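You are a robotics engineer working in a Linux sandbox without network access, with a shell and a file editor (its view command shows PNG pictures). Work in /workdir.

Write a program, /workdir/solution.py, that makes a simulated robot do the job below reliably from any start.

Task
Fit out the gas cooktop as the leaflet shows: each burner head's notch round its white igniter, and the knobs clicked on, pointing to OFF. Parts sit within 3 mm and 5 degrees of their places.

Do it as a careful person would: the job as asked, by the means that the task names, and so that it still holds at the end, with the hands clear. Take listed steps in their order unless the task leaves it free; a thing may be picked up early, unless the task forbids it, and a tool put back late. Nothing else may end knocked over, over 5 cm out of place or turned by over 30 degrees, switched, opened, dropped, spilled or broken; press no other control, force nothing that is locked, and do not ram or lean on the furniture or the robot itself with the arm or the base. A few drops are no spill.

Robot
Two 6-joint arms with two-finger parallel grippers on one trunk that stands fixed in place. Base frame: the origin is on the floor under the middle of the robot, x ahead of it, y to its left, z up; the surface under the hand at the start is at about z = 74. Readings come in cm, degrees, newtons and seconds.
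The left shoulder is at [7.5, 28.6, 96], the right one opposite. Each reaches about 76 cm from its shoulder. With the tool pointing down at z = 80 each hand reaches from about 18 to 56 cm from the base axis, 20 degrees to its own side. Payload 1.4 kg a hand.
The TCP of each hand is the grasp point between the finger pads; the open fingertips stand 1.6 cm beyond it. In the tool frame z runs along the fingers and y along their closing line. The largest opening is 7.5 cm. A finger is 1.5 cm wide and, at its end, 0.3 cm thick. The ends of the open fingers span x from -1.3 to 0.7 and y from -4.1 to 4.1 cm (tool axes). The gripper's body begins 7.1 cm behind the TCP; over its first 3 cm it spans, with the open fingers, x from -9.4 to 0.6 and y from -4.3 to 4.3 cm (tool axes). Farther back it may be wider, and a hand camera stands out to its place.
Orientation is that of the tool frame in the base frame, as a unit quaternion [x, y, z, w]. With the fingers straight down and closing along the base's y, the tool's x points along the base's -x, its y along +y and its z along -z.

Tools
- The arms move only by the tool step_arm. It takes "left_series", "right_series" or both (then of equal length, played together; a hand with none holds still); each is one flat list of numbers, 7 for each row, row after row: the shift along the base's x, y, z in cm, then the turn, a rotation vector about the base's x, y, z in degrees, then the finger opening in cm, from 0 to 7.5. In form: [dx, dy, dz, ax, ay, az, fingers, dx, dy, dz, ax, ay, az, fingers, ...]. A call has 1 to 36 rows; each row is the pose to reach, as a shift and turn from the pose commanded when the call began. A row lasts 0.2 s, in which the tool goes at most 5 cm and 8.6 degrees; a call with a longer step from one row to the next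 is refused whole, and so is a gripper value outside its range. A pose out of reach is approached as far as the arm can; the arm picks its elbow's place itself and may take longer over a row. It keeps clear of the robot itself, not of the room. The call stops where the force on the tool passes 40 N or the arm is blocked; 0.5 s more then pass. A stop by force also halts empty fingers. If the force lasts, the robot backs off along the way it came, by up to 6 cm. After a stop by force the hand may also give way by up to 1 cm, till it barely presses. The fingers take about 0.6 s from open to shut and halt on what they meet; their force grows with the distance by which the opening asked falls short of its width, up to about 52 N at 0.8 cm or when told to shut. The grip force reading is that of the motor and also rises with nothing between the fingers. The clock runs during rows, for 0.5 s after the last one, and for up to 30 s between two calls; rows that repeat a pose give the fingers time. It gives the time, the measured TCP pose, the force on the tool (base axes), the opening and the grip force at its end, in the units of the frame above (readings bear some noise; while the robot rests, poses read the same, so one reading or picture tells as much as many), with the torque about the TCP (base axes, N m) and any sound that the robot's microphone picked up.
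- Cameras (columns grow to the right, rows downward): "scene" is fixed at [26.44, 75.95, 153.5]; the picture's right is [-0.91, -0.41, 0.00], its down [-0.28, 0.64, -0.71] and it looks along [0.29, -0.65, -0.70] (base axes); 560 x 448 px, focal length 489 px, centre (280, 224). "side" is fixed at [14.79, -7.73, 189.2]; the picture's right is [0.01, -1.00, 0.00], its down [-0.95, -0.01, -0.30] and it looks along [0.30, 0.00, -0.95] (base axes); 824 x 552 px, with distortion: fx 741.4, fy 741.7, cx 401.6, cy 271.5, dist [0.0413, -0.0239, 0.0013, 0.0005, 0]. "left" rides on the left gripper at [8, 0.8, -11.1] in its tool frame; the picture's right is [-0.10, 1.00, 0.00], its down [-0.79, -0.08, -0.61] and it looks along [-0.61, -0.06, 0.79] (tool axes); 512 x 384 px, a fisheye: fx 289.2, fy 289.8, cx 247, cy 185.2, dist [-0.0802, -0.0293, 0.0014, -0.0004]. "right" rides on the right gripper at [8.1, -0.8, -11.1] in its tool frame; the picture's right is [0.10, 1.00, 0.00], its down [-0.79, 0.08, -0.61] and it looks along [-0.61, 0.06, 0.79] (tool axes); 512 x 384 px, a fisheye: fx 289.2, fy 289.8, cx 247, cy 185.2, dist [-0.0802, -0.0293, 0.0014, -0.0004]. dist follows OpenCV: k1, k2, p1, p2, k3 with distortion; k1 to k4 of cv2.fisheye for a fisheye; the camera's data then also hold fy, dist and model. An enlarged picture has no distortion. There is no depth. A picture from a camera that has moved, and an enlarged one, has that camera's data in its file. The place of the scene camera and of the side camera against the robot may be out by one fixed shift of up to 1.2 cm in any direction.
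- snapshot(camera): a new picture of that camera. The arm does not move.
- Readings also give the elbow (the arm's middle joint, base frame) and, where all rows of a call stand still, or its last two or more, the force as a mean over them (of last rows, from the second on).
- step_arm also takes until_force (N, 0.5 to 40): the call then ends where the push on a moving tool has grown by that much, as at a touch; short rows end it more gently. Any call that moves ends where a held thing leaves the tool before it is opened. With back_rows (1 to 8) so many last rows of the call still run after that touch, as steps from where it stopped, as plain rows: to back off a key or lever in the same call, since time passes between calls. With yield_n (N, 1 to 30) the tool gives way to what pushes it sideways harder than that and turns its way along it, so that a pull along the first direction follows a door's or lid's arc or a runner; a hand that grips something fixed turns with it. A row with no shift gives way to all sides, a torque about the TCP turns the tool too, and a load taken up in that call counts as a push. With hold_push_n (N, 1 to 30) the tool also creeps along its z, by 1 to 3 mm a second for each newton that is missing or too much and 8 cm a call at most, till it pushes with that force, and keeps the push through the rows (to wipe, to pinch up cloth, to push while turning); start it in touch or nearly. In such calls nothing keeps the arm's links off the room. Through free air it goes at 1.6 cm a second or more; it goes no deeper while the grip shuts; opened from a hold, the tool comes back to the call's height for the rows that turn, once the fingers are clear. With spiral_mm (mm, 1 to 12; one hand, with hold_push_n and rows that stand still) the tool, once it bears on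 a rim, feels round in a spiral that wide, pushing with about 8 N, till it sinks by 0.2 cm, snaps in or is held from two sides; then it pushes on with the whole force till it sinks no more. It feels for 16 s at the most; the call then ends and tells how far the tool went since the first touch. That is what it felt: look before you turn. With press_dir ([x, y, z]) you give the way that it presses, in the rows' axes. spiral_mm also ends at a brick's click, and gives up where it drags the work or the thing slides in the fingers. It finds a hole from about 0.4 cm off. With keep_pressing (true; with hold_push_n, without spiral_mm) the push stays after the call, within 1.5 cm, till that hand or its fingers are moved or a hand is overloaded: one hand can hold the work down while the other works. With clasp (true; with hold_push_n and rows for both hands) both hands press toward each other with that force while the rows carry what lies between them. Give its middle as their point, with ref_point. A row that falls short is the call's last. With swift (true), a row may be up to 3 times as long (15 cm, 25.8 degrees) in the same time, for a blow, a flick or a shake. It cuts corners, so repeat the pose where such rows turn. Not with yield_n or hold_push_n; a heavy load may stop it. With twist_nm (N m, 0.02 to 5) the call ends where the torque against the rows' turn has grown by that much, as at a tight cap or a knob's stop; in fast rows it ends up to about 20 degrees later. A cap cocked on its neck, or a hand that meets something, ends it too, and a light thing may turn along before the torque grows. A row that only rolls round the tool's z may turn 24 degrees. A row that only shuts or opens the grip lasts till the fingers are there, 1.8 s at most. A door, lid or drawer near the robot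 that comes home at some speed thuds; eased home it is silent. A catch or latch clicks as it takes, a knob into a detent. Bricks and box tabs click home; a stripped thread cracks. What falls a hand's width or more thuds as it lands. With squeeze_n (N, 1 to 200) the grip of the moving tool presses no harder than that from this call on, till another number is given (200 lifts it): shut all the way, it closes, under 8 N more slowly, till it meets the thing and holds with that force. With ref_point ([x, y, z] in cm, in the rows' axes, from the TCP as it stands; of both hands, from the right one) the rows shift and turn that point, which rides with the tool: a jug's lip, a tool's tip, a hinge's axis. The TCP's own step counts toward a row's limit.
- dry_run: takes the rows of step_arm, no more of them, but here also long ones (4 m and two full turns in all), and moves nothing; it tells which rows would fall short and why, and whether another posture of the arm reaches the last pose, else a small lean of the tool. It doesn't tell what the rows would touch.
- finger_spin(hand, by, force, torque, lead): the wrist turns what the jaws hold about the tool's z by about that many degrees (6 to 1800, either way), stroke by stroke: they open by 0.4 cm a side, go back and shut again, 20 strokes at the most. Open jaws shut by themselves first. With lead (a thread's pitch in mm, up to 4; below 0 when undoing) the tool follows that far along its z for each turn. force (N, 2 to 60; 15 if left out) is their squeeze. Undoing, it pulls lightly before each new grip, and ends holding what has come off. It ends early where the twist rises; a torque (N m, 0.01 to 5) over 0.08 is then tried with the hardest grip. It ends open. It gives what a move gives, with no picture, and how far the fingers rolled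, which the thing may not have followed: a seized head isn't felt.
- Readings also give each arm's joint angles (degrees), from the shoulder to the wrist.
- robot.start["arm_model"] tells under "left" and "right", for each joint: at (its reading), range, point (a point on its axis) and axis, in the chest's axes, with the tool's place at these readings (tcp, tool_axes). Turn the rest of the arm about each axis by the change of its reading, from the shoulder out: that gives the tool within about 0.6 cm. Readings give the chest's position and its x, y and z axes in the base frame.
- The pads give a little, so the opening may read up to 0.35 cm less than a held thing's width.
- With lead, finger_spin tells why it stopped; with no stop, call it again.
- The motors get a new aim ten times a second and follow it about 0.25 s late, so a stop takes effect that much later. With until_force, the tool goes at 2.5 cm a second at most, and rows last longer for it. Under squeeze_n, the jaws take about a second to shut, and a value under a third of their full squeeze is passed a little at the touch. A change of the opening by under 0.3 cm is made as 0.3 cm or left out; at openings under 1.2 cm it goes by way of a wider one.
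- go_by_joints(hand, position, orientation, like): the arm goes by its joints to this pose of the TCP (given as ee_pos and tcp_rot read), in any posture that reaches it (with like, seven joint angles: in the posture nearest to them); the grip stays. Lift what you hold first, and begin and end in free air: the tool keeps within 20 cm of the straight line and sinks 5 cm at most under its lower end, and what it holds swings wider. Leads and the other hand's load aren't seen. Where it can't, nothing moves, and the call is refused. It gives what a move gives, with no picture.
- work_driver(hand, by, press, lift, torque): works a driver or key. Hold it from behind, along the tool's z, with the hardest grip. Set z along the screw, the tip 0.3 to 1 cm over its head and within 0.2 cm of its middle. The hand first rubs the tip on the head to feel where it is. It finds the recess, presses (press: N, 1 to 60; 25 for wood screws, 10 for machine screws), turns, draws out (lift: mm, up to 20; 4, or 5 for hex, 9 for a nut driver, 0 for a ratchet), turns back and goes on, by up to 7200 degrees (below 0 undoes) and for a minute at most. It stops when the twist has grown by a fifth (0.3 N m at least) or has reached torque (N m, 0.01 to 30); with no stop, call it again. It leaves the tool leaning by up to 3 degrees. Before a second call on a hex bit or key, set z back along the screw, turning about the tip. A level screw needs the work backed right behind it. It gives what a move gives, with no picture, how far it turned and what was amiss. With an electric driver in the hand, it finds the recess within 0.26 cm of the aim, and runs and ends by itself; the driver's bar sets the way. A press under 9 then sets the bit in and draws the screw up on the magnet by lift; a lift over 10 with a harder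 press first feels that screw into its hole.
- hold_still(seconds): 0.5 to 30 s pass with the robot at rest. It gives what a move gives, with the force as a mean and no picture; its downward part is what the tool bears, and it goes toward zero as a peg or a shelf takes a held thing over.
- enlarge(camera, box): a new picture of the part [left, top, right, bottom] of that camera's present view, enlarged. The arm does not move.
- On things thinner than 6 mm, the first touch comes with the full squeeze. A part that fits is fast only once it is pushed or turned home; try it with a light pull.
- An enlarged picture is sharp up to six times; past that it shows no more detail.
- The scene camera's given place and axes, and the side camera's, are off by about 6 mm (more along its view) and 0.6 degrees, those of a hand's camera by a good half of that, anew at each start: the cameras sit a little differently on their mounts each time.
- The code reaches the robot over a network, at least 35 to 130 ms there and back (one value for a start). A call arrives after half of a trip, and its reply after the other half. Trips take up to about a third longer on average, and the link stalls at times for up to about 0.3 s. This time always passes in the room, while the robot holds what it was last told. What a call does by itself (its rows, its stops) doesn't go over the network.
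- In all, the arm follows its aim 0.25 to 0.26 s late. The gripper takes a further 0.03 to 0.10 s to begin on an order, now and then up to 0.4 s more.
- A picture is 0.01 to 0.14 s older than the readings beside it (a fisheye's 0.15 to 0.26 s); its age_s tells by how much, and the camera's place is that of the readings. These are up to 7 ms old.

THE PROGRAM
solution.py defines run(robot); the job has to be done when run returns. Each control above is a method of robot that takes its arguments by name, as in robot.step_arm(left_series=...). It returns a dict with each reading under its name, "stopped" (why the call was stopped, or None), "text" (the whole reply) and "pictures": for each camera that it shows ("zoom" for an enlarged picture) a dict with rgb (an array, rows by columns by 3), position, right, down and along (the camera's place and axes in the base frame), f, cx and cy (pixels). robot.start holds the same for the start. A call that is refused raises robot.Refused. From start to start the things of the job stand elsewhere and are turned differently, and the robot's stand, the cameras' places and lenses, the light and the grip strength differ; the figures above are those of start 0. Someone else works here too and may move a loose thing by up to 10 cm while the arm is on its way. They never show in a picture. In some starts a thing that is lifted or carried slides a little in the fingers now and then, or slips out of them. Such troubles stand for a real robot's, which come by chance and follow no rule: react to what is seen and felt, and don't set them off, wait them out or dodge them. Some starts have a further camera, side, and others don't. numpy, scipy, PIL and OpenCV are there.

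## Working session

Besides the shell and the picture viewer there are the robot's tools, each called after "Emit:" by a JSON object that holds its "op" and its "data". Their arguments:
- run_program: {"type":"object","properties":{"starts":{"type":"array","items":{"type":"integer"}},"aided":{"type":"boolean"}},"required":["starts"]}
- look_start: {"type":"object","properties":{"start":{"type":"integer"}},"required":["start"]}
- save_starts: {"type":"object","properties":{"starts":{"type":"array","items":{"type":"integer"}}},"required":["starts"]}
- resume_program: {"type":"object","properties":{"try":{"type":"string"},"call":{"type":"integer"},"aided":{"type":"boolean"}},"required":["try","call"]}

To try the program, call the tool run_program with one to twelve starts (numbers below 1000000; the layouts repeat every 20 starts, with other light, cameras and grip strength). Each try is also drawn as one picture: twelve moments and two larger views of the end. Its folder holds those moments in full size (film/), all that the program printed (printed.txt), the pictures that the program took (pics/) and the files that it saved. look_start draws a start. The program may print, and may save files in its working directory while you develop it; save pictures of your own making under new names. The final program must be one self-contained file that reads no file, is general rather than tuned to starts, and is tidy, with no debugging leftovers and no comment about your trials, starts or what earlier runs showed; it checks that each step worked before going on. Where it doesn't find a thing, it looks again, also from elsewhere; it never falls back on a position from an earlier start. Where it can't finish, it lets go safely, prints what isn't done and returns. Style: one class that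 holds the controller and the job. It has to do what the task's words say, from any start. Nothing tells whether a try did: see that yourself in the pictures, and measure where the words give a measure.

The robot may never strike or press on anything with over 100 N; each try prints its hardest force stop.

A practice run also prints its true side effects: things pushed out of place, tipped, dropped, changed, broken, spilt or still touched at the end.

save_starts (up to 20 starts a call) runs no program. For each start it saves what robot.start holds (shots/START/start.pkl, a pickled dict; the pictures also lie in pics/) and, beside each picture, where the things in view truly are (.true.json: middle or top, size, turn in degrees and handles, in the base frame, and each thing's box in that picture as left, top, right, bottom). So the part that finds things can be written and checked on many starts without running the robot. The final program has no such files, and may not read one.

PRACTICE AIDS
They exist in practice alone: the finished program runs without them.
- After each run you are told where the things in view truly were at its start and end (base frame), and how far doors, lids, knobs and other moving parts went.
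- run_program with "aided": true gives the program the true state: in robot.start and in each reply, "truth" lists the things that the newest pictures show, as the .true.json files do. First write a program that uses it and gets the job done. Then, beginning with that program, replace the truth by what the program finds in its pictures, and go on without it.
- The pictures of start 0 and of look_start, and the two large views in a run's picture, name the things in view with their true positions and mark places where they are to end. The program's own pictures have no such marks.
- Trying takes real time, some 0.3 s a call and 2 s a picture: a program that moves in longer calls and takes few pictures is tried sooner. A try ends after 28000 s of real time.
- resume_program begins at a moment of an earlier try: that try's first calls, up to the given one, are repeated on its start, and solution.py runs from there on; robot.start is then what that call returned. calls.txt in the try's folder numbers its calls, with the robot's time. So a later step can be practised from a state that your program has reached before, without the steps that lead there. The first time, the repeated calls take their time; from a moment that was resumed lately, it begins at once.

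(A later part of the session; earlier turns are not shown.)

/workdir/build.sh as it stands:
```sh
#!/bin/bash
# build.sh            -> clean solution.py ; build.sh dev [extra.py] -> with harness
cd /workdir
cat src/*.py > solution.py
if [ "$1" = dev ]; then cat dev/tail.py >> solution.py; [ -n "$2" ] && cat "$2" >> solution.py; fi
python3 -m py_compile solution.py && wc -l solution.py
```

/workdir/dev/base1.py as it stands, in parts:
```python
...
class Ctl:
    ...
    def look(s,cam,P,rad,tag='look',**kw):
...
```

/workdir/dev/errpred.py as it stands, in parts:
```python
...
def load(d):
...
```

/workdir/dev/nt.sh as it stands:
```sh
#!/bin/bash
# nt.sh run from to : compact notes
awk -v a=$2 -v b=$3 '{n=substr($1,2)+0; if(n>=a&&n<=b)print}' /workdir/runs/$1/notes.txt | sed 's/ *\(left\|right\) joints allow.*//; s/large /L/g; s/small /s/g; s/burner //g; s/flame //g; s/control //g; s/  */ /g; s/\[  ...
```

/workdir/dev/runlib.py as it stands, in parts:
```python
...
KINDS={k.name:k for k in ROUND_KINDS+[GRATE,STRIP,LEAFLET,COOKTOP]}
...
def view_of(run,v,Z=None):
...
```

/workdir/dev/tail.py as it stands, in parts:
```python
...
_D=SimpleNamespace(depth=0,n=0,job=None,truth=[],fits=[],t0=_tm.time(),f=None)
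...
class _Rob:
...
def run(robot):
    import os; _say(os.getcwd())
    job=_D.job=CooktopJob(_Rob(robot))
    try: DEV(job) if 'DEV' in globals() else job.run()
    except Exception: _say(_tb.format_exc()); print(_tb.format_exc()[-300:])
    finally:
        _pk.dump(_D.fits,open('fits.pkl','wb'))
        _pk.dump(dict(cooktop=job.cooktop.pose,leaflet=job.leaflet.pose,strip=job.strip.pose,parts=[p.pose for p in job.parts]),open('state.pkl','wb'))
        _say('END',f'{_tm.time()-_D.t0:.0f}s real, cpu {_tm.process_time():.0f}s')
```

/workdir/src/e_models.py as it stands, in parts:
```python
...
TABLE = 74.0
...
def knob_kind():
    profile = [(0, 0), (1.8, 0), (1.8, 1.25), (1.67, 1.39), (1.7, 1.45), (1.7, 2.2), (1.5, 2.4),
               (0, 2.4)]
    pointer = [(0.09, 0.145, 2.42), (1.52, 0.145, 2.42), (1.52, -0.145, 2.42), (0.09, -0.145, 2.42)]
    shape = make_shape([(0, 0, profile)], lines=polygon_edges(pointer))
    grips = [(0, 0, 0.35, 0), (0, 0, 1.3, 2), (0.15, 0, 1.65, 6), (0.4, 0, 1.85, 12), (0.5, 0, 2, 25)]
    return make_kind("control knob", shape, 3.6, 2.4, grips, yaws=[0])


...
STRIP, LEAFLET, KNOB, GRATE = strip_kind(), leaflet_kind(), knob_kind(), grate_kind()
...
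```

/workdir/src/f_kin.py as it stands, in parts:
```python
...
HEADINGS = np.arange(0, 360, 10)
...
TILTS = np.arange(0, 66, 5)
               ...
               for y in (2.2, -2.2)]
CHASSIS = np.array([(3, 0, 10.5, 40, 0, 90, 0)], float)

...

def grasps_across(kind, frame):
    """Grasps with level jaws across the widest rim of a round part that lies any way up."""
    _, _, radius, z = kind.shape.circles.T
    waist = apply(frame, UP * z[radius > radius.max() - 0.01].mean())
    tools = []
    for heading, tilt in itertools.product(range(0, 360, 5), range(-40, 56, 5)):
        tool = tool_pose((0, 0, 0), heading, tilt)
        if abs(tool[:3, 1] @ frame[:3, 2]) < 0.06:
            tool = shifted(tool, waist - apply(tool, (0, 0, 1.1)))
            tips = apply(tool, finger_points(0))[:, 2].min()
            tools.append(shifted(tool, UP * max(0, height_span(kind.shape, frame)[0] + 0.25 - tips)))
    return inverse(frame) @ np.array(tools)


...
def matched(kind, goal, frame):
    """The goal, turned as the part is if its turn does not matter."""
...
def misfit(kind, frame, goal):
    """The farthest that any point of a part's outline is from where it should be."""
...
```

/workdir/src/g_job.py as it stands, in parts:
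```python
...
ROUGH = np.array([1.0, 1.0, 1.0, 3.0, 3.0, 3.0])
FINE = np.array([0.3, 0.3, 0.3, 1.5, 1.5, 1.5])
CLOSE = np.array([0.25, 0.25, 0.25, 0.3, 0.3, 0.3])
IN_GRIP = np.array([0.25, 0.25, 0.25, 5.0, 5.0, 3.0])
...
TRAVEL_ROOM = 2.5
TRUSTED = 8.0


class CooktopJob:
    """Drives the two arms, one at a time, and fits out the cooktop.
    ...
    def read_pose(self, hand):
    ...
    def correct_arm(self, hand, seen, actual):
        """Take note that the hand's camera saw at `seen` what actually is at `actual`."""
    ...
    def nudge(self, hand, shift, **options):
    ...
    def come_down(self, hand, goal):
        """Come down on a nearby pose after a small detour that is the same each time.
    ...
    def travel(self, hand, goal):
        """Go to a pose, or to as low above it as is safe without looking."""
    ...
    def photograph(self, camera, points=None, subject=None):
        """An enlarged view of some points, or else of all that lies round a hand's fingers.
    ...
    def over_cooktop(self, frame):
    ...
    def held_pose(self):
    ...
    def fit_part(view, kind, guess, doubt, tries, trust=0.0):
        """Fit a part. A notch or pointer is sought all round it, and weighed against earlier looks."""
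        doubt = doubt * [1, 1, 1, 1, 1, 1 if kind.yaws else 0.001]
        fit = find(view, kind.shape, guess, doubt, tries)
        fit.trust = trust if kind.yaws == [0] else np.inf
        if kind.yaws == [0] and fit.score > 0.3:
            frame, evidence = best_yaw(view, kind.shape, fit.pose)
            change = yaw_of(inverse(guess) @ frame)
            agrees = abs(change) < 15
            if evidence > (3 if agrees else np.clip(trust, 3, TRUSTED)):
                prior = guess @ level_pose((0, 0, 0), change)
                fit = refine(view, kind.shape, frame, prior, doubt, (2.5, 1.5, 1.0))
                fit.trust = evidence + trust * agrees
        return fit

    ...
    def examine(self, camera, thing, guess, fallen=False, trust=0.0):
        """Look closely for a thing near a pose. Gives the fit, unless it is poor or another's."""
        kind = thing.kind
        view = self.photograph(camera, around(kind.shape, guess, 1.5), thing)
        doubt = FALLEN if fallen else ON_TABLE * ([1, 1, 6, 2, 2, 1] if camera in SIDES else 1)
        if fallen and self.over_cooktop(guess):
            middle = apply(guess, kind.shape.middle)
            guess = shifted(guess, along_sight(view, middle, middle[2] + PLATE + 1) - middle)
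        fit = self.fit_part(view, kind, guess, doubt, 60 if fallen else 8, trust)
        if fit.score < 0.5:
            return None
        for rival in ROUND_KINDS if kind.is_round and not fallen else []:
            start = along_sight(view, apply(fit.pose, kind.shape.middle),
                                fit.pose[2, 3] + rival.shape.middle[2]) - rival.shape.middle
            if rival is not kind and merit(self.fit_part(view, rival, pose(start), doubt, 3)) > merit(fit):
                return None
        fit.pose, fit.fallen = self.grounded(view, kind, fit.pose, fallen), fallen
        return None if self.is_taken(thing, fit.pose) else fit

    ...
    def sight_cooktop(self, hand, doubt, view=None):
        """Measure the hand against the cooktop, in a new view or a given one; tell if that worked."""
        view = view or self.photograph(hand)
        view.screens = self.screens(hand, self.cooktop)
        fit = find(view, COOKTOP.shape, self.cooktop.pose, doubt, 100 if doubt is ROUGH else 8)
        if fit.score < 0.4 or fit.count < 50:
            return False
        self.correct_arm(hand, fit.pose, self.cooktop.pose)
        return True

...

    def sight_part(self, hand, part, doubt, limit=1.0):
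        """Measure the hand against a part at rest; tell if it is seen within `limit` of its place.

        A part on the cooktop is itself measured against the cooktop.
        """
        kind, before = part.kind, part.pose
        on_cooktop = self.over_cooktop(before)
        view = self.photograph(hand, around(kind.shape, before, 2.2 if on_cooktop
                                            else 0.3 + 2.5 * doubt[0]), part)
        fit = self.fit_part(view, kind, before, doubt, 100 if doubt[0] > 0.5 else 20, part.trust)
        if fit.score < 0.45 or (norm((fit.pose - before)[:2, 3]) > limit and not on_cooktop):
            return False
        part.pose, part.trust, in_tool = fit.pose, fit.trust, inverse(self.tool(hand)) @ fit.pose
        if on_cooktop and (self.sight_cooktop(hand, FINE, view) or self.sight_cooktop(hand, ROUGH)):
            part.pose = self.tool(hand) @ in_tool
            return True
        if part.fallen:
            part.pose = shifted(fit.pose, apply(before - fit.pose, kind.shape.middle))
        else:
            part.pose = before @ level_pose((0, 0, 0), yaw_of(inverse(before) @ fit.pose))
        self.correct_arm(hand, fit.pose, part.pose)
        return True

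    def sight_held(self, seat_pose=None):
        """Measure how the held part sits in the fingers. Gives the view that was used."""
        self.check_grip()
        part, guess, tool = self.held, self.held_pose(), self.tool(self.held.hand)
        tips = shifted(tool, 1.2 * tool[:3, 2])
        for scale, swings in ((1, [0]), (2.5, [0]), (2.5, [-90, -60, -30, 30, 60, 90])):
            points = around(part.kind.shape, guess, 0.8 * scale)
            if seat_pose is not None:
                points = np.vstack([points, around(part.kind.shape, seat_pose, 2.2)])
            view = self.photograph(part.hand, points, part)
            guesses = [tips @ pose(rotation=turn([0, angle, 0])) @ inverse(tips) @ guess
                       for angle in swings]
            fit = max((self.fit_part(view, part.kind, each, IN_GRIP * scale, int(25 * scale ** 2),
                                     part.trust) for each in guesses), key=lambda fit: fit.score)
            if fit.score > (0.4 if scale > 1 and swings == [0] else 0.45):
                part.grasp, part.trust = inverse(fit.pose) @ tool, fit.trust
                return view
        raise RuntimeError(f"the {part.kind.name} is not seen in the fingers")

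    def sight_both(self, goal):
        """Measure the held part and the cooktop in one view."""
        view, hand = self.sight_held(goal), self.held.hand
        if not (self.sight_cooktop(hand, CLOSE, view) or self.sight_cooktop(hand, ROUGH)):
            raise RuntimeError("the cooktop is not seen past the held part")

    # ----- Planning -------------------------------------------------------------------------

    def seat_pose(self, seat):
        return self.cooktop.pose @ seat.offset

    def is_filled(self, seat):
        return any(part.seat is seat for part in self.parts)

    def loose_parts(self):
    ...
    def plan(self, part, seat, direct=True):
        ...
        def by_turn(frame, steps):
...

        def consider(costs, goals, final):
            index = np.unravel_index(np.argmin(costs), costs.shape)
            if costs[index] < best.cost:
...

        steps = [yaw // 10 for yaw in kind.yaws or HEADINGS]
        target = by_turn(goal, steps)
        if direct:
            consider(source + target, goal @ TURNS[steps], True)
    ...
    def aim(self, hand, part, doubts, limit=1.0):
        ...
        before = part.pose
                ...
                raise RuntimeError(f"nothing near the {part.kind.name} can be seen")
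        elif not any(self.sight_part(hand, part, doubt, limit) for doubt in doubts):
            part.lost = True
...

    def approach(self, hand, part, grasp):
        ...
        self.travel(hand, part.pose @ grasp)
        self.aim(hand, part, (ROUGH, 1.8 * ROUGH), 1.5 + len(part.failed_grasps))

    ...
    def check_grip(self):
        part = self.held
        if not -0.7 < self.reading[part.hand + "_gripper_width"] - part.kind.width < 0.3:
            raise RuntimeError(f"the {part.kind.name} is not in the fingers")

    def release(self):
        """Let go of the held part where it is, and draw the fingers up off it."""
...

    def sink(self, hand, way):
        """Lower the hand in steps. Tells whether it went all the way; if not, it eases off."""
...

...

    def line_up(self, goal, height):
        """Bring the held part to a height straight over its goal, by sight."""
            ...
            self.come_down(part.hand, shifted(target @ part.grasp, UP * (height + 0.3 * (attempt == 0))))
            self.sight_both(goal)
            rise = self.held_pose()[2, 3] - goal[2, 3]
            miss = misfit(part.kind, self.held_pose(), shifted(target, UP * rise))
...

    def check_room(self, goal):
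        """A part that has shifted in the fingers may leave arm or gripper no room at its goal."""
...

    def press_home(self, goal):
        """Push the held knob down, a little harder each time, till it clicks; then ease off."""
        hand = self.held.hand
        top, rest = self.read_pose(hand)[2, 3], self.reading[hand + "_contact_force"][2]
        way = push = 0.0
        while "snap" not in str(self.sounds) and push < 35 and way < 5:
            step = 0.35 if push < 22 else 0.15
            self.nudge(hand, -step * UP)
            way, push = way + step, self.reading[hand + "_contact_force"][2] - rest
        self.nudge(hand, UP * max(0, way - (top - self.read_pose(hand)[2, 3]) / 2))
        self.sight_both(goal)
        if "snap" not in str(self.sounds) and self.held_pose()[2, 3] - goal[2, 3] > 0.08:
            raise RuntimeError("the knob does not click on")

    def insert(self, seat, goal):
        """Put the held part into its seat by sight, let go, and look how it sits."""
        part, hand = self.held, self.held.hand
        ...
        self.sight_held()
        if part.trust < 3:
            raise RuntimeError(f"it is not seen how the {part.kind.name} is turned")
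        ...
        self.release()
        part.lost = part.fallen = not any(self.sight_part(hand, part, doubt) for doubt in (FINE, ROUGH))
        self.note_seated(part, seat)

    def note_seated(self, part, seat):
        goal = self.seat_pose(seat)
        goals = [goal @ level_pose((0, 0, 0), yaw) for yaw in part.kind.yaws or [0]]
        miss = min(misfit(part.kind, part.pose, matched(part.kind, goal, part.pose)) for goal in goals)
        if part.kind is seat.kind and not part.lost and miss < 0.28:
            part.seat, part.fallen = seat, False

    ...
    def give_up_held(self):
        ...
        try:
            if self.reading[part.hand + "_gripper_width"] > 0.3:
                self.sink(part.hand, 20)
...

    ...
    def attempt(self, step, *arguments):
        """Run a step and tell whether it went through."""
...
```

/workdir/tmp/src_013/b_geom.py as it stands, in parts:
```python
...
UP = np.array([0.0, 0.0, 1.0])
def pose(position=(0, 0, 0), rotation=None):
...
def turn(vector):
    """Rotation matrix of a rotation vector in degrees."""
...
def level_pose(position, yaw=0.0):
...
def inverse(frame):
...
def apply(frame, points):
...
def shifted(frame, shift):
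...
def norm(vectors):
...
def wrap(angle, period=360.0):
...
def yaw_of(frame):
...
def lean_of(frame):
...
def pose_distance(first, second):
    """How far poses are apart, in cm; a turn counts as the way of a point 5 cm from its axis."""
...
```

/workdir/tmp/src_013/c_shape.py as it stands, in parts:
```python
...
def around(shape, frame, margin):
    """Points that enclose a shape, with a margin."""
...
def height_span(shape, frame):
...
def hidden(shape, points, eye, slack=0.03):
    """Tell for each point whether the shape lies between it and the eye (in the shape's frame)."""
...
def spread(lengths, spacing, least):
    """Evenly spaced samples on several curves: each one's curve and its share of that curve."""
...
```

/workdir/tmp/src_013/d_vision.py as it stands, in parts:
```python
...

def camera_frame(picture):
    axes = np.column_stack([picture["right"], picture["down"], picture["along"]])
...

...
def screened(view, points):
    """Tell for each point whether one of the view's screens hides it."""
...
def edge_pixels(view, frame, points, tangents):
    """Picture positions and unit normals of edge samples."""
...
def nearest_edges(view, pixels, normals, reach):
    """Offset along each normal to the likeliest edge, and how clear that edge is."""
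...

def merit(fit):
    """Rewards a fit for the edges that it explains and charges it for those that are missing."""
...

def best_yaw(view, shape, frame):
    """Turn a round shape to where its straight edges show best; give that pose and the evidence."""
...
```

```bash
cd /workdir && for r in 018_start106 018_start108 018_start112; do grep -B3 "is not where it was" runs/$r/notes.txt | grep find | cut -c1-110; done; for r in 106 108 112; do grep -n "examine side" runs/018_start$r/notes.txt | awk -F'[][]' '$2>50' | grep -v None | sed 's/np.float64//; s/burner //; s/  */ /g' | cut -c1-170 | head -8; done; dev/nt.sh 018_start112 400 426 150 | grep -v "find [Lsk]\|yaw"| head -40
```

```text
[368]    find control knob s0.81 c139 d[ 2.08  6.75 -0.94] r[-0.9 -0.   1.6] 0.4s
[257]    find burner grate s0.34 c146 d[0.44 0.27 4.45] r[-1.6  6.2  3. ] 1.3s
[258]    find burner grate s0.49 c170 d[ 0.8  -4.73  3.47] r[-0.8 14.4  0. ] 1.0s
[51]    find large burner head s0.78 c209 d[-0.86 -2.51 -0.73] r[-4.1  1.   0. ] 1.0s
[244]    find large flame ring s0.82 c430 d[-1.6  -2.22  0.95] r[-1.7  2.2  0. ] 1.0s
[245]    find large flame ring s0.77 c262 d[-1.58 -2.24  0.93] r[-1.7  2.1  0. ] 1.5s
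167:[60] examine side large head (41.82,25.75,74.00 y76.4 l0.0) -> ('(41.81,25.74,74.00 y76.3 l0.0)', (0.54), 'truth[-0.31 -0.84 0.05] y-146 l2')
330:[127] examine side large head (36.44,12.75,74.00 y0.0 l0.0) -> ('(36.51,12.78,74.00 y-154.4 l0.0)', (0.75), 'truth[-0.41 -0.78 -0.05] y-154 l0')
342:[129] examine side large head (36.51,12.78,74.00 y-154.4 l0.0) -> ('(36.51,12.78,74.00 y-154.5 l0.0)', (0.75), 'truth[-0.41 -0.78 -0.05] y-154 l0')
874:[373] examine side control knob (58.63,24.26,74.00 y0.0 l0.0) -> ('(58.74,24.28,74.00 y-95.9 l0.0)', (0.77), 'truth[-0.44 -0.98 -0.01] y-97 l0')
1059:[456] examine side control knob (36.32,-6.41,74.00 y0.0 l0.0) -> ('(36.32,-6.46,74.00 y-3.2 l0.0)', (0.85), 'truth[-0.52 -0.74 -0.01] y-4 l0')
282:[99] examine side small head (36.74,8.11,74.00 y0.0 l0.0) -> ('(36.68,8.00,74.00 y47.5 l0.0)', (0.72), 'truth[ 0.42 1.1 -0.05] y24 l0')
285:[100] examine side small head (36.74,8.11,74.00 y0.0 l0.0) -> ('(36.69,8.02,74.00 y25.3 l0.0)', (0.78), 'truth[ 0.41 1.08 -0.05] y24 l0')
288:[101] examine side small head T(37.16,7.79,76.79 h144.0 t25.0) -> ('T(37.05,7.70,76.77 h-149.1 t29.4)', (0.53), 'truth[ 0.51 1.01 -0.49] y24 l0')
291:[102] examine side small head T(36.45,8.12,76.79 h-24.0 t25.0) -> ('T(36.32,8.18,76.71 h-154.9 t13.4)', (0.52), 'truth[ 0.51 1.02 -0.3 ] y24 l0')
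294:[103] examine side small head (35.41,9.50,75.45 y-48.0 l62.0) -> ('(35.91,8.78,74.44 y36.4 l34.9)', (0.57), 'truth[ 0.68 0.82 -0.26] y24 l0')
297:[104] examine side small head T(37.27,7.35,76.88 h120.0 t60.0) -> ('T(37.26,7.33,78.01 h-159.5 t35.0)', (0.52), 'truth[ 0.29 1.22 -1.78] y24 l0')
303:[106] examine side small head (34.84,7.90,75.45 y0.0 l62.0) -> ('(40.15,7.37,77.48 y1.5 l96.3)', (0.52), 'truth[-4.29 1.73 -2.14] y24 l0')
642:[263] examine side grate (70.42,37.41,74.00 y6.0 l0.0) -> ('(70.55,37.50,74.00 y4.4 l0.0)', (0.75), 'truth[0.45 1. 0.05] y-86 l0')
163:[55] examine side large head (50.74,38.79,74.00 y0.0 l0.0) -> ('(50.74,38.80,74.00 y173.1 l0.0)', (0.78), 'truth[-0.44 0.5 -0.05] y173 l0')
234:[90] examine side large head (55.89,30.74,74.00 y0.0 l0.0) -> ('(55.92,30.84,74.00 y-91.0 l0.0)', (0.77), 'truth[-0.52 0.56 -0.05] y-91 l0')
312:[120] examine side large head (55.87,30.83,74.00 y0.0 l0.0) -> ('(55.75,30.89,74.00 y-91.4 l0.0)', (0.76), 'truth[-0.45 0.51 -0.05] y-91 l0')
315:[121] examine side large head (55.87,30.83,74.00 y0.0 l0.0) -> ('(55.75,30.89,74.00 y-91.3 l0.0)', (0.78), 'truth[-0.45 0.51 -0.05] y-91 l0')
327:[125] examine side large head T(56.19,30.55,77.05 h-168.0 t25.0) -> ('T(55.74,31.12,76.57 h89.3 t2.4)', (0.59), 'truth[-0.39 0.31 -0.13] y-91 l0')
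508:[200] examine side small head (36.45,13.30,74.00 y0.0 l0.0) -> ('(36.48,13.32,74.00 y19.1 l0.0)', (0.76), 'truth[-0.48 0.58 -0.05] y19 l0')
521:[202] examine side small head (36.48,13.32,74.00 y19.1 l0.0) -> ('(36.48,13.32,74.00 y18.8 l0.0)', (0.77), 'truth[-0.48 0.58 -0.05] y19 l0')
609:[239] examine side control knob (39.90,-1.54,74.00 y0.0 l0.0) -> ('(39.89,-1.45,74.00 y-140.2 l0.0)', (0.86), 'truth[-0.49 0.65 -0.01] y-140 l0')
[400] ~r n2 d[-0.03 0.01 0.16] r0.0 got[-0.02 -0.01 0.07] F[1.1 0.4 -2. ] w2.76/0.0 
[401] ~r n2 d[0. 0. 0.] r0.0 got[-0.05 0.01 -0.03] F[2.2 -0.3 -0.3] w0.68/56.5 
[402] find grate s0.69 c366 d[0.05 -0.05 0.14] r[0. -0. -0.4] 0.4s
[402] held (74.99,-35.34,74.11 y5.5 l0.1) in tool [2.7 -0.02 6.17] [-0.82 0. -0.57] truth[-0.78 0.64 -0.05] y-174 l0
[402] insert grate (58.13,-7.59,77.60 y0.1 l0.0)
[402] travel right T(54.62,-7.59,83.35 h0.1 t55.1)
[403] ~r n5 d[0. 0. 10.18] r0.0 got[0.15 0.15 10.16] F[2. 0. -1.3] w0.0/43.1 stopped in row 5 (right hand): the held thing left the tool; the commande
[403] !! TROUBLE in travel the right arm was stopped: stopped in row 5 (right hand): the held thing left the tool; the commanded pose is now the measu
[403] recover
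[403] set_down (52.00,-36.00,74.00 y30.0 l0.0)
[403] travel right T(48.95,-37.75,79.75 h30.0 t55.1)
[404] ~r n10 d[-22.93 -2.43 -7.98] r24.5 got[-22.92 -2.58 -7.99] F[0. -0.5 -0.8] w0.0/43.1 
[405] find grate s0.33 c158 d[0.03 0.21 1.12] r[-2.4 6.7 2.4] 1.1s
[406] find grate s0.42 c154 d[0.42 1.48 1.66] r[-6.9 5.3 2.1] 1.4s
[406] held (51.64,-34.66,78.24 y31.9 l8.8) in tool [1.1 1.47 5.57] [-0.86 0.13 -0.49] truth[20.21 -0.87 -4.15] y-167 l0
[407] find cooktop s0.71 c94 d[0.5 -0.24 -0.09] r[-0.6 -1.5 -0.1] 1.4s
[407] err [0.41 -0.32 -0.19] [1.57 1.48 -1.31]
[408] ~r n8 d[0.45 -2. -4.06] r8.8 got[0.37 -1.76 -4.06] F[-1.1 -0.1 0.8] w0.0/43.4 
[408] sink right 2.70
[409] ~r n2 d[0. 0. -0.5] r0.0 got[-0.01 0.04 -0.45] F[-0.9 -0.5 1.5] w0.0/43.1 
[410] ~r n2 d[0. 0. -0.5] r0.0 got[-0.05 0.01 -0.64] F[0. 1.3 0.8] w0.0/43.0 
[411] ~r n2 d[0. 0. -0.5] r0.0 got[-0.01 0.04 -0.41] F[-1.5 -0.3 2.8] w0.0/43.1 
[412] ~r n2 d[0. 0. -0.5] r0.0 got[0.15 -0.29 -0.23] F[-3.7 -0.8 15.9] w0.0/43.6 
[413] ~r n2 d[0. 0. -0.5] r0.0 got[0.12 -0.27 -0.19] F[-3.1 -1.5 28.2] w0.0/42.8 
[414] ~r n2 d[0. 0. -0.5] r0.0 got[-0.05 -0.09 -0.44] F[-4.7 -2.1 34.2] w0.0/42.6 
[415] ~r n2 d[0. 0. -0.42] r0.0 got[0.4 -0.58 0.36] F[-0.8 -0.4 14. ] w0.0/42.8 stopped in row 2 (right hand): the force on the tool passed its limit 
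[415] !! TROUBLE in sink the right arm was stopped: stopped in row 2 (right hand): the force on the tool passed its limit at 44 N (the readings are fr
[415] give_up_held
[415] release
[416] ~r n2 d[0. 0. 0.] r0.0 got[0.01 0.03 0. ] F[-2.3 -0.5 11.9] w2.79/0.1 stops so far: 1, the hardest at 44 N
[417] ~r n3 d[0. 0. 5.25] r0.0 got[-0.37 0.23 4.65] F[0.1 -0.4 -1.2] w2.79/0.1 stops so far: 1, the hardest at 44 N
[418] ~r n2 d[0. 0. 0.6] r0.0 got[0. -0.01 0.62] F[0.6 0.2 -1.5] w2.79/0.2 stops so far: 1, the hardest at 44 N
[419] ~r n2 d[0. 0. 1.34] r0.0 got[0.07 -0.02 1.19] F[0.1 -0.5 -0.9] w2.79/0.1 stops so far: 1, the hardest at 44 N
[419] check_table
[420] unconfirmed [('grate', '(52.63,-37.11,72.62 y25.2 l2.5)', True)]
[420] travel right T(14.00,-58.00,97.00 h-70.0 t0.0)
[421] ~r n20 d[-35.72 -17.19 14.02] r104.3 got[-35.7 -16.96 14.27] F[0.6 0.8 -0.7] w2.79/0.0 stops so far: 1, the hardest at 44 N
[421] unconfirmed [('grate', '(52.63,-37.11,72.62 y25.2 l2.5)', True)]
[421] survey side [1] [1]
[423] find grate s0.31 c323 d[0.18 -0.16 0.09] r[-0.1 -0.3 1. ] 1.6s
```

```bash
cd /workdir && cp -r src tmp/src_018 && python3 - <<'EOF'
import re
def sub(path,old,new,count=1):
    s=open(path).read(); assert s.count(old)>=1,(path,old[:60]); assert count!=1 or s.count(old)==1,(old[:60],s.count(old))
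    open(path,'w').write(s.replace(old,new))
V='src/d_vision.py'; M='src/e_models.py'; K='src/f_kin.py'; J='src/g_job.py'
s=open(V).read()
s=s[:s.index('def best_yaw')]+'''def support_all_round(view, shape, frame, points, tangents):
    """For each of YAWS and each edge sample: whether it should show, and how well it does."""
    rotations = Rotation.from_rotvec(YAWS[:, None] * UP, degrees=True).as_matrix()
    eyes = np.repeat(apply(inverse(frame), view.frame[:3, 3]) @ rotations, len(points), 0)
    shown = ~hidden(shape, np.tile(points, (len(YAWS), 1)), eyes)
    points, tangents = ((vectors @ rotations.transpose(0, 2, 1)).reshape(-1, 3)
                        for vectors in (points, tangents))
    shown &= ~screened(view, apply(frame, points))
    reach = max(1.2, 0.05 * view.f / norm(frame[:3, 3] - view.frame[:3, 3]))
    offset, clarity = nearest_edges(view, *edge_pixels(view, frame, points, tangents), reach)
    support = np.minimum(1.5 * clarity, 1) * np.exp(-0.5 * (offset / reach) ** 2) * shown
    return shown.reshape(len(YAWS), -1), support.reshape(len(YAWS), -1)


def rim_gaps(view, shape, frame):
    """For each of YAWS, the evidence that the rim breaks off where the notch would then be."""
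    _, _, radius, z = shape.circles[shape.circles[:, 2] > shape.notch[0]].T
    whole = SimpleNamespace(**{**vars(shape), "notch": None})
    shown, support = support_all_round(view, whole, frame, np.c_[-radius, 0 * z, z],
                                       np.tile([0.0, 1.0, 0.0], (len(z), 1)))
    half = int(np.degrees(np.arcsin(shape.notch[1] / radius.max())) / YAWS[1])
    shown, support = (np.mean([np.roll(each, by, 0) for by in range(1 - half, half)], 0)
                      for each in (shown, support))
    flanks = np.minimum(*(np.roll(support, side * (2 * half + 1), 0) for side in (1, -1)))
    return 8 * np.sum(0.6 * flanks * shown - support, 1)


def best_yaw(view, shape, frame):
    """Turn a round shape to where its notch or pointer shows; give that pose and the evidence."""
    along = shape.lines[:, 1] - shape.lines[:, 0]
    index, share = spread(norm(along), 0.1, 2)
    points = shape.lines[index, 0] + along[index] * share[:, None]
    shown, support = support_all_round(view, shape, frame, points, along[index])
    evidence = np.sum(support - 0.4 * shown, 1)
    if shape.notch:
        evidence += rim_gaps(view, shape, frame)
    yaw = YAWS[np.argmax(evidence)]
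    rival = evidence[np.abs(wrap(YAWS - yaw)) > 30].max()
    return frame @ level_pose((0, 0, 0), yaw), evidence.max() - max(rival, 0)
'''
s=s.replace('''def camera_frame(picture):''','''YAWS = np.arange(0, 360, 2.0)


def camera_frame(picture):''')
s=s.replace('''def merit(fit):''','''def convincing(fit, guess):
    """A weak fit, as of a dark part in shadow, counts only where the part was expected."""
    return fit.score > CLEAR or (fit.score > 0.33 and pose_distance(fit.pose, guess) < 0.5)


def merit(fit):''')
s=s.replace("YAWS = np.arange(0, 360, 2.0)\n","YAWS = np.arange(0, 360, 2.0)\nCLEAR = 0.5    # the share of its edges by which a thing is seen beyond doubt\n")
open(V,'w').write(s)

sub(M,'''    pointer = [(0.09, 0.145, 2.42), (1.52, 0.145, 2.42), (1.52, -0.145, 2.42), (0.09, -0.145, 2.42)]
''','''    pointer = [(x, y, 2.436) for x, y in ((0.09, 0.145), (1.52, 0.145), (1.52, -0.145), (0.09, -0.145))]
''')
sub(K,"CHASSIS = np.array([(3, 0, 10.5, 40, 0, 90, 0)], float)","CHASSIS = np.array([(3, 0, 14.5, 40, 0, 88, 0)], float)")
sub(K,'''def grasps_across(kind, frame):''','''def seating_costs(kind):
    """What speaks against a grasp, by heading and tilt, where the part goes into its seat.

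    A knob is pressed on from above with the burners in view; a head's igniter is not to be touched.
    """
    heading, tilt = np.meshgrid(abs(wrap(HEADINGS)), TILTS, indexing="ij")
    if kind is KNOB:
        return 0.8 * np.maximum(tilt - 30, 0) + 0.25 * np.maximum(heading - 80, 0)
    return np.where(bool(kind.shape.notch) & (abs(heading - 90) < 25), np.inf, 0)


def grasps_across(kind, frame):''')
sub(J,"target = by_turn(goal, steps)\n","target = by_turn(goal, steps) + seating_costs(kind)\n")
sub(J,"TRUSTED = 8.0\n","SEEN, TRUSTED = 4.0, 8.0    # evidence for how a notch or pointer is turned\n")
sub(J,'''            if evidence > (3 if agrees else np.clip(trust, 3, TRUSTED)):''','''            if evidence > (SEEN if agrees else np.clip(trust, SEEN, TRUSTED)):''')
sub(J,"fit.trust = evidence + trust * agrees","fit.trust = max(evidence, trust * agrees)")
sub(J,"if part.trust < 3:","if part.trust < SEEN:")
sub(J,"        if fit.score < 0.5:\n            return None","        if fit.score < CLEAR:\n            return None")
sub(J,"if fit.score < 0.4 or fit.count < 50:","if fit.score < 0.4 or fit.count < 40:")

s=open(J).read()
a=s.index("    def sight_part("); b=s.index("        part.pose, part.trust, in_tool =")
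s=s[:a]+'''    def sight_part(self, hand, part, doubts, limit=1.0):
        """Measure the hand against a part at rest; tell if it is seen within `limit` of its place.

        A part on the cooktop is itself measured against the cooktop.
        """
        kind, before, looks = part.kind, part.pose, []
        on_cooktop = self.over_cooktop(before)
        for doubt in doubts:
            margin = max(0.3 + 2.5 * doubt[0], 2.2 * on_cooktop)
            view = self.photograph(hand, around(kind.shape, before, margin), part)
            fit = self.fit_part(view, kind, before, doubt, 20 if doubt is FINE else 100, part.trust)
            if convincing(fit, before) and (on_cooktop or norm((fit.pose - before)[:2, 3]) < limit):
                looks.append((fit, view))
            if fit.score > CLEAR:
                break
        if not looks:
            return False
        fit, view = max(looks, key=lambda look: look[0].score)
'''+s[b:]
a=s.index("    def sight_held("); b=s.index("    # ----- Planning")
s=s[:a]+'''    def sight_held(self, seat_pose=None):
        """Measure how the held part sits in the fingers. Gives the view that was used."""
        self.check_grip()
        part, guess, tool = self.held, self.held_pose(), self.tool(self.held.hand)
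        points = around(part.kind.shape, guess, 0.8)
        if seat_pose is not None:
            points = np.vstack([points, around(part.kind.shape, seat_pose, 2.2)])
        view = self.photograph(part.hand, points, part)
        fit = self.fit_part(view, part.kind, guess, IN_GRIP, 25, part.trust)
        if fit.score < CLEAR:
            wide = self.photograph(part.hand, around(part.kind.shape, guess, 2.5), part)
            tips = shifted(tool, 1.2 * tool[:3, 2])
            swung = (tips @ pose(rotation=turn([0, angle, 0])) @ inverse(tips) @ guess
                     for angle in (0, -30, 30, -60, 60, -90, 90))
            fits = (self.fit_part(wide, part.kind, each, 2.5 * IN_GRIP, 150, part.trust)
                    for each in swung)
            fit = next((each for each in fits if each.score > CLEAR), fit)
        if not convincing(fit, guess):
            raise RuntimeError(f"the {part.kind.name} is not seen in the fingers")
        part.grasp, part.trust = inverse(fit.pose) @ tool, fit.trust
        return view

    def sight_both(self, goal):
        """Measure the held part and the cooktop in one view; tell if the cooktop was seen."""
        view, hand = self.sight_held(goal), self.held.hand
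        return self.sight_cooktop(hand, CLOSE, view) or self.sight_cooktop(hand, ROUGH)

'''+s[b:]
a=s.index("    def sink("); b=s.index("    def line_up(")
s=s[:a]+'''    def force(self, hand):
        return np.array(self.reading[hand + "_contact_force"])

    def sink(self, hand, way):
        """Lower the hand in steps. Tells whether it went all the way; if not, it eases off."""
        top, rest, asked, sunk = self.read_pose(hand)[2, 3], self.force(hand), 0.0, 0.0
        while sunk < way - 0.06:
            step, before = np.clip(way - sunk + 0.08, 0.25, 0.5), sunk
            self.nudge(hand, -step * UP)
            asked, sunk = asked + step, top - self.read_pose(hand)[2, 3]
            push, lags = norm(self.force(hand) - rest), sunk - before < step / 2
            if push > 15 or norm(self.force(hand)) > 25 or lags and (push > 9 or asked - sunk > 0.6):
                self.nudge(hand, UP * max(0.1, asked - sunk - 0.1))
                return False
        return True

    def set_down(self, spot):
        """Stand the held part on the table, whose height is found by touch."""
        part, hand = self.held, self.held.hand
        self.check_room(spot)
        self.travel(hand, spot @ part.grasp)
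        self.sight_held()
        self.check_room(spot)
        self.come_down(hand, shifted(spot @ part.grasp, UP * 1.6))
        if self.sink(hand, 5):
            raise RuntimeError("the table does not take the part's weight")
        self.sight_held()
        landed = self.held_pose()
        foot = height_span(part.kind.shape, landed)[0]
        self.correct_arm(hand, landed, shifted(landed, UP * (TABLE - foot)))
        self.release()
        part.pose = level_pose((*part.pose[:2, 3], TABLE), yaw_of(part.pose))
        part.set_downs += 1
        part.failed_grasps.clear()
        part.lost = part.fallen = lean_of(spot) > 8 or not self.sight_part(hand, part, [FINE])

'''+s[b:]
a=s.index("    def press_home("); b=s.index("    def insert(")
s=s[:a]+'''    def press_home(self, goal):
        """Push the held knob down, a little harder each time, till it clicks; then ease off."""
        hand = self.held.hand
        top, way = self.read_pose(hand)[2, 3], 0.0
        while "snap" not in str(self.sounds) and way < 5:
            step = 0.35 if norm(self.force(hand)) < 18 else 0.15
            way += step
            if not self.attempt(self.nudge, hand, -step * UP):
                break
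        else:
            self.nudge(hand, UP * max(0, way - (top - self.read_pose(hand)[2, 3]) / 2))
        if "snap" not in str(self.sounds):
            if not self.sight_both(goal) or self.held_pose()[2, 3] - goal[2, 3] > 0.08:
                raise RuntimeError("the knob does not click on")

'''+s[b:]
open(J,'w').write(s)
sub(J,'''            self.sight_both(goal)
            rise =''','''            if not self.sight_both(goal):
                raise RuntimeError("the cooktop is not seen past the held part")
            rise =''')
sub(J,"elif not any(self.sight_part(hand, part, doubt, limit) for doubt in doubts):","elif not self.sight_part(hand, part, doubts, limit):")
sub(J,"not any(self.sight_part(hand, part, doubt) for doubt in (FINE, ROUGH))","not self.sight_part(hand, part, (FINE, ROUGH))")
sub(J,"1.5 + len(part.failed_grasps)","2 + len(part.failed_grasps)")
sub(J,'''        part = self.held
        if not -0.7 < self.reading[part.hand + "_gripper_width"] - part.kind.width < 0.3:
            raise RuntimeError(f"the {part.kind.name} is not in the fingers")''','''        kind, opening = self.held.kind, self.reading[self.held.hand + "_gripper_width"]
        if not max(kind.width - 0.7, 0.2) < opening < kind.width + 0.3:
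            raise RuntimeError(f"the {kind.name} is not in the fingers")''')
sub(J,'''        goal = self.seat_pose(seat)
        goals = [goal @ level_pose((0, 0, 0), yaw) for yaw in part.kind.yaws or [0]]
        miss = min(misfit(part.kind, part.pose, matched(part.kind, goal, part.pose)) for goal in goals)
        if part.kind is seat.kind and not part.lost and miss < 0.28:
            part.seat, part.fallen = seat, False''','''        """Count a part as seated if it was last seen within the job's tolerances of its place."""
        for yaw in seat.kind.yaws or [0]:
            goal = matched(seat.kind, self.seat_pose(seat) @ level_pose((0, 0, 0), yaw), part.pose)
            if (part.kind is seat.kind and not part.lost and misfit(part.kind, part.pose, goal) < 0.28
                    and abs(yaw_of(inverse(goal) @ part.pose)) < 4):
                part.seat, part.fallen = seat, False''')
sub(J,'''if self.reading[part.hand + "_gripper_width"] > 0.3:''','''if self.reading[part.hand + "_gripper_width"] > 0.2:''')
EOF
./build.sh dev && python3 - <<'EOF'
exec(open('/workdir/dev/runlib.py').read())
S=pickle.load(open('tmp/yawset.pkl','rb'))[::9]
R=[]
t=time.time()
for o in S:
    v=view_of(o['run'],o['v'],{o['v']['n']:o['path']})
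    F,e=best_yaw(v,KINDS[o['name']].shape,o['pose']); R.append(('head' in o['name'],e,abs(wrap(yaw_of(F)-o['yaw']))<12))
R=np.array(R); print(time.time()-t,len(R))
for h in (0,1):
    r=R[R[:,0]==h]; print(h,len(r),np.sort(r[r[:,2]==0,1])[::-1][:4],np.percentile(r[r[:,2]==1,1],[5,10,25,50]))
EOF
```

```text
2015 solution.py
18.093653678894043 137
0 59 [1.4] [ 7.19  9.65 14.56 17.35]
1 78 [1.09 1.   0.65 0.45] [ 3.93  7.5  15.5  27.09]
```

```bash
cd /workdir && python3 - <<'EOF'
J='src/g_job.py'; s=open(J).read()
a=s.index("        if fit.score < CLEAR:\n            wide"); b=s.index("        if not convincing(fit, guess):\n            raise")
s=s[:a]+'''        if not convincing(fit, guess):
            wide = self.photograph(part.hand, around(part.kind.shape, guess, 2.5), part)
            tips = shifted(tool, 1.2 * tool[:3, 2])
            swung = [tips @ pose(rotation=turn([0, angle, 0])) @ inverse(tips) @ guess
                     for angle in range(-90, 91, 30)]
            fit = max((self.fit_part(wide, part.kind, each, 2.5 * IN_GRIP, 150, part.trust)
                       for each in swung), key=lambda fit: fit.score)
'''+s[b:]
open(J,'w').write(s)
EOF
head -2 runs/018_start101/notes.txt; head -1 runs/019_start0/notes.txt; python3 - <<'EOF'
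import pickle
s=pickle.load(open('/workdir/shots/1000/start.pkl','rb')); print(list(s)); print(s['text'][:600])
EOF
```

```text
[0] /workdir/runs/018_start101
[0] calibrate_camera left
[0] /workdir/runs/019_start0
['stopped', 'text', 'clock', 'left_ee_pos', 'left_tcp_rot', 'left_contact_force', 'left_wrist_torque', 'left_gripper_width', 'left_finger_force', 'left_joint angles', 'left_elbow', 'right_ee_pos', 'right_tcp_rot', 'right_contact_force', 'right_wrist_torque', 'right_gripper_width', 'right_finger_force', 'right_joint angles', 'right_elbow', 'chest position', 'chest axes', 'pictures', 'arm_model']
clock: 0.0
left_ee_pos: [26.45, 45.46, 100.08]
left_tcp_rot: [-0.003, 1.0, 0.005, 0.0]
left_contact_force: [-0.4, -0.3, 0.5]
left_wrist_torque: [0.02, 0.02, -0.01]
left_gripper_width: 7.5
left_finger_force: 0.1
left_joint angles: [-31.7, 4.3, 0.0, 95.4, 79.9, 90.5, -31.4]
left_elbow: [9.4, 32.1, 122.29]
right_ee_pos: [29.21, -16.11, 97.85]
right_tcp_rot: [-0.002, 1.0, 0.003, 0.0]
right_contact_force: [-0.4, 0.0, 0.4]
right_wrist_torque: [-0.01, -0.03, 0.03]
right_gripper_width: 7.5
right_finger_force: 0.1
right_joint angles: [26.6, 7.9, 0.0, 96.5, 75.4, 89.7, 26.4]
right_elbow: [11.0, -27.51, 
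```

```bash
cd /workdir && python3 - <<'EOF'
p='dev/tail.py'; s=open(p).read()
s=s.replace('''    job=_D.job=CooktopJob(_Rob(robot))
''','''    _D.start=int(os.getcwd().split('start')[-1].split('_')[0]); rob=_Rob(robot)
    if 200<=_D.start<400:
        rob.start=dict(robot.start); rob.start['pictures']={k:v for k,v in robot.start['pictures'].items() if k!='side'}
    job=_D.job=CooktopJob(rob)
    if 300<=_D.start<400: job.room_cameras=[]
''')
open(p,'w').write(s)
EOF
./build.sh dev
```

```text
2018 solution.py
```

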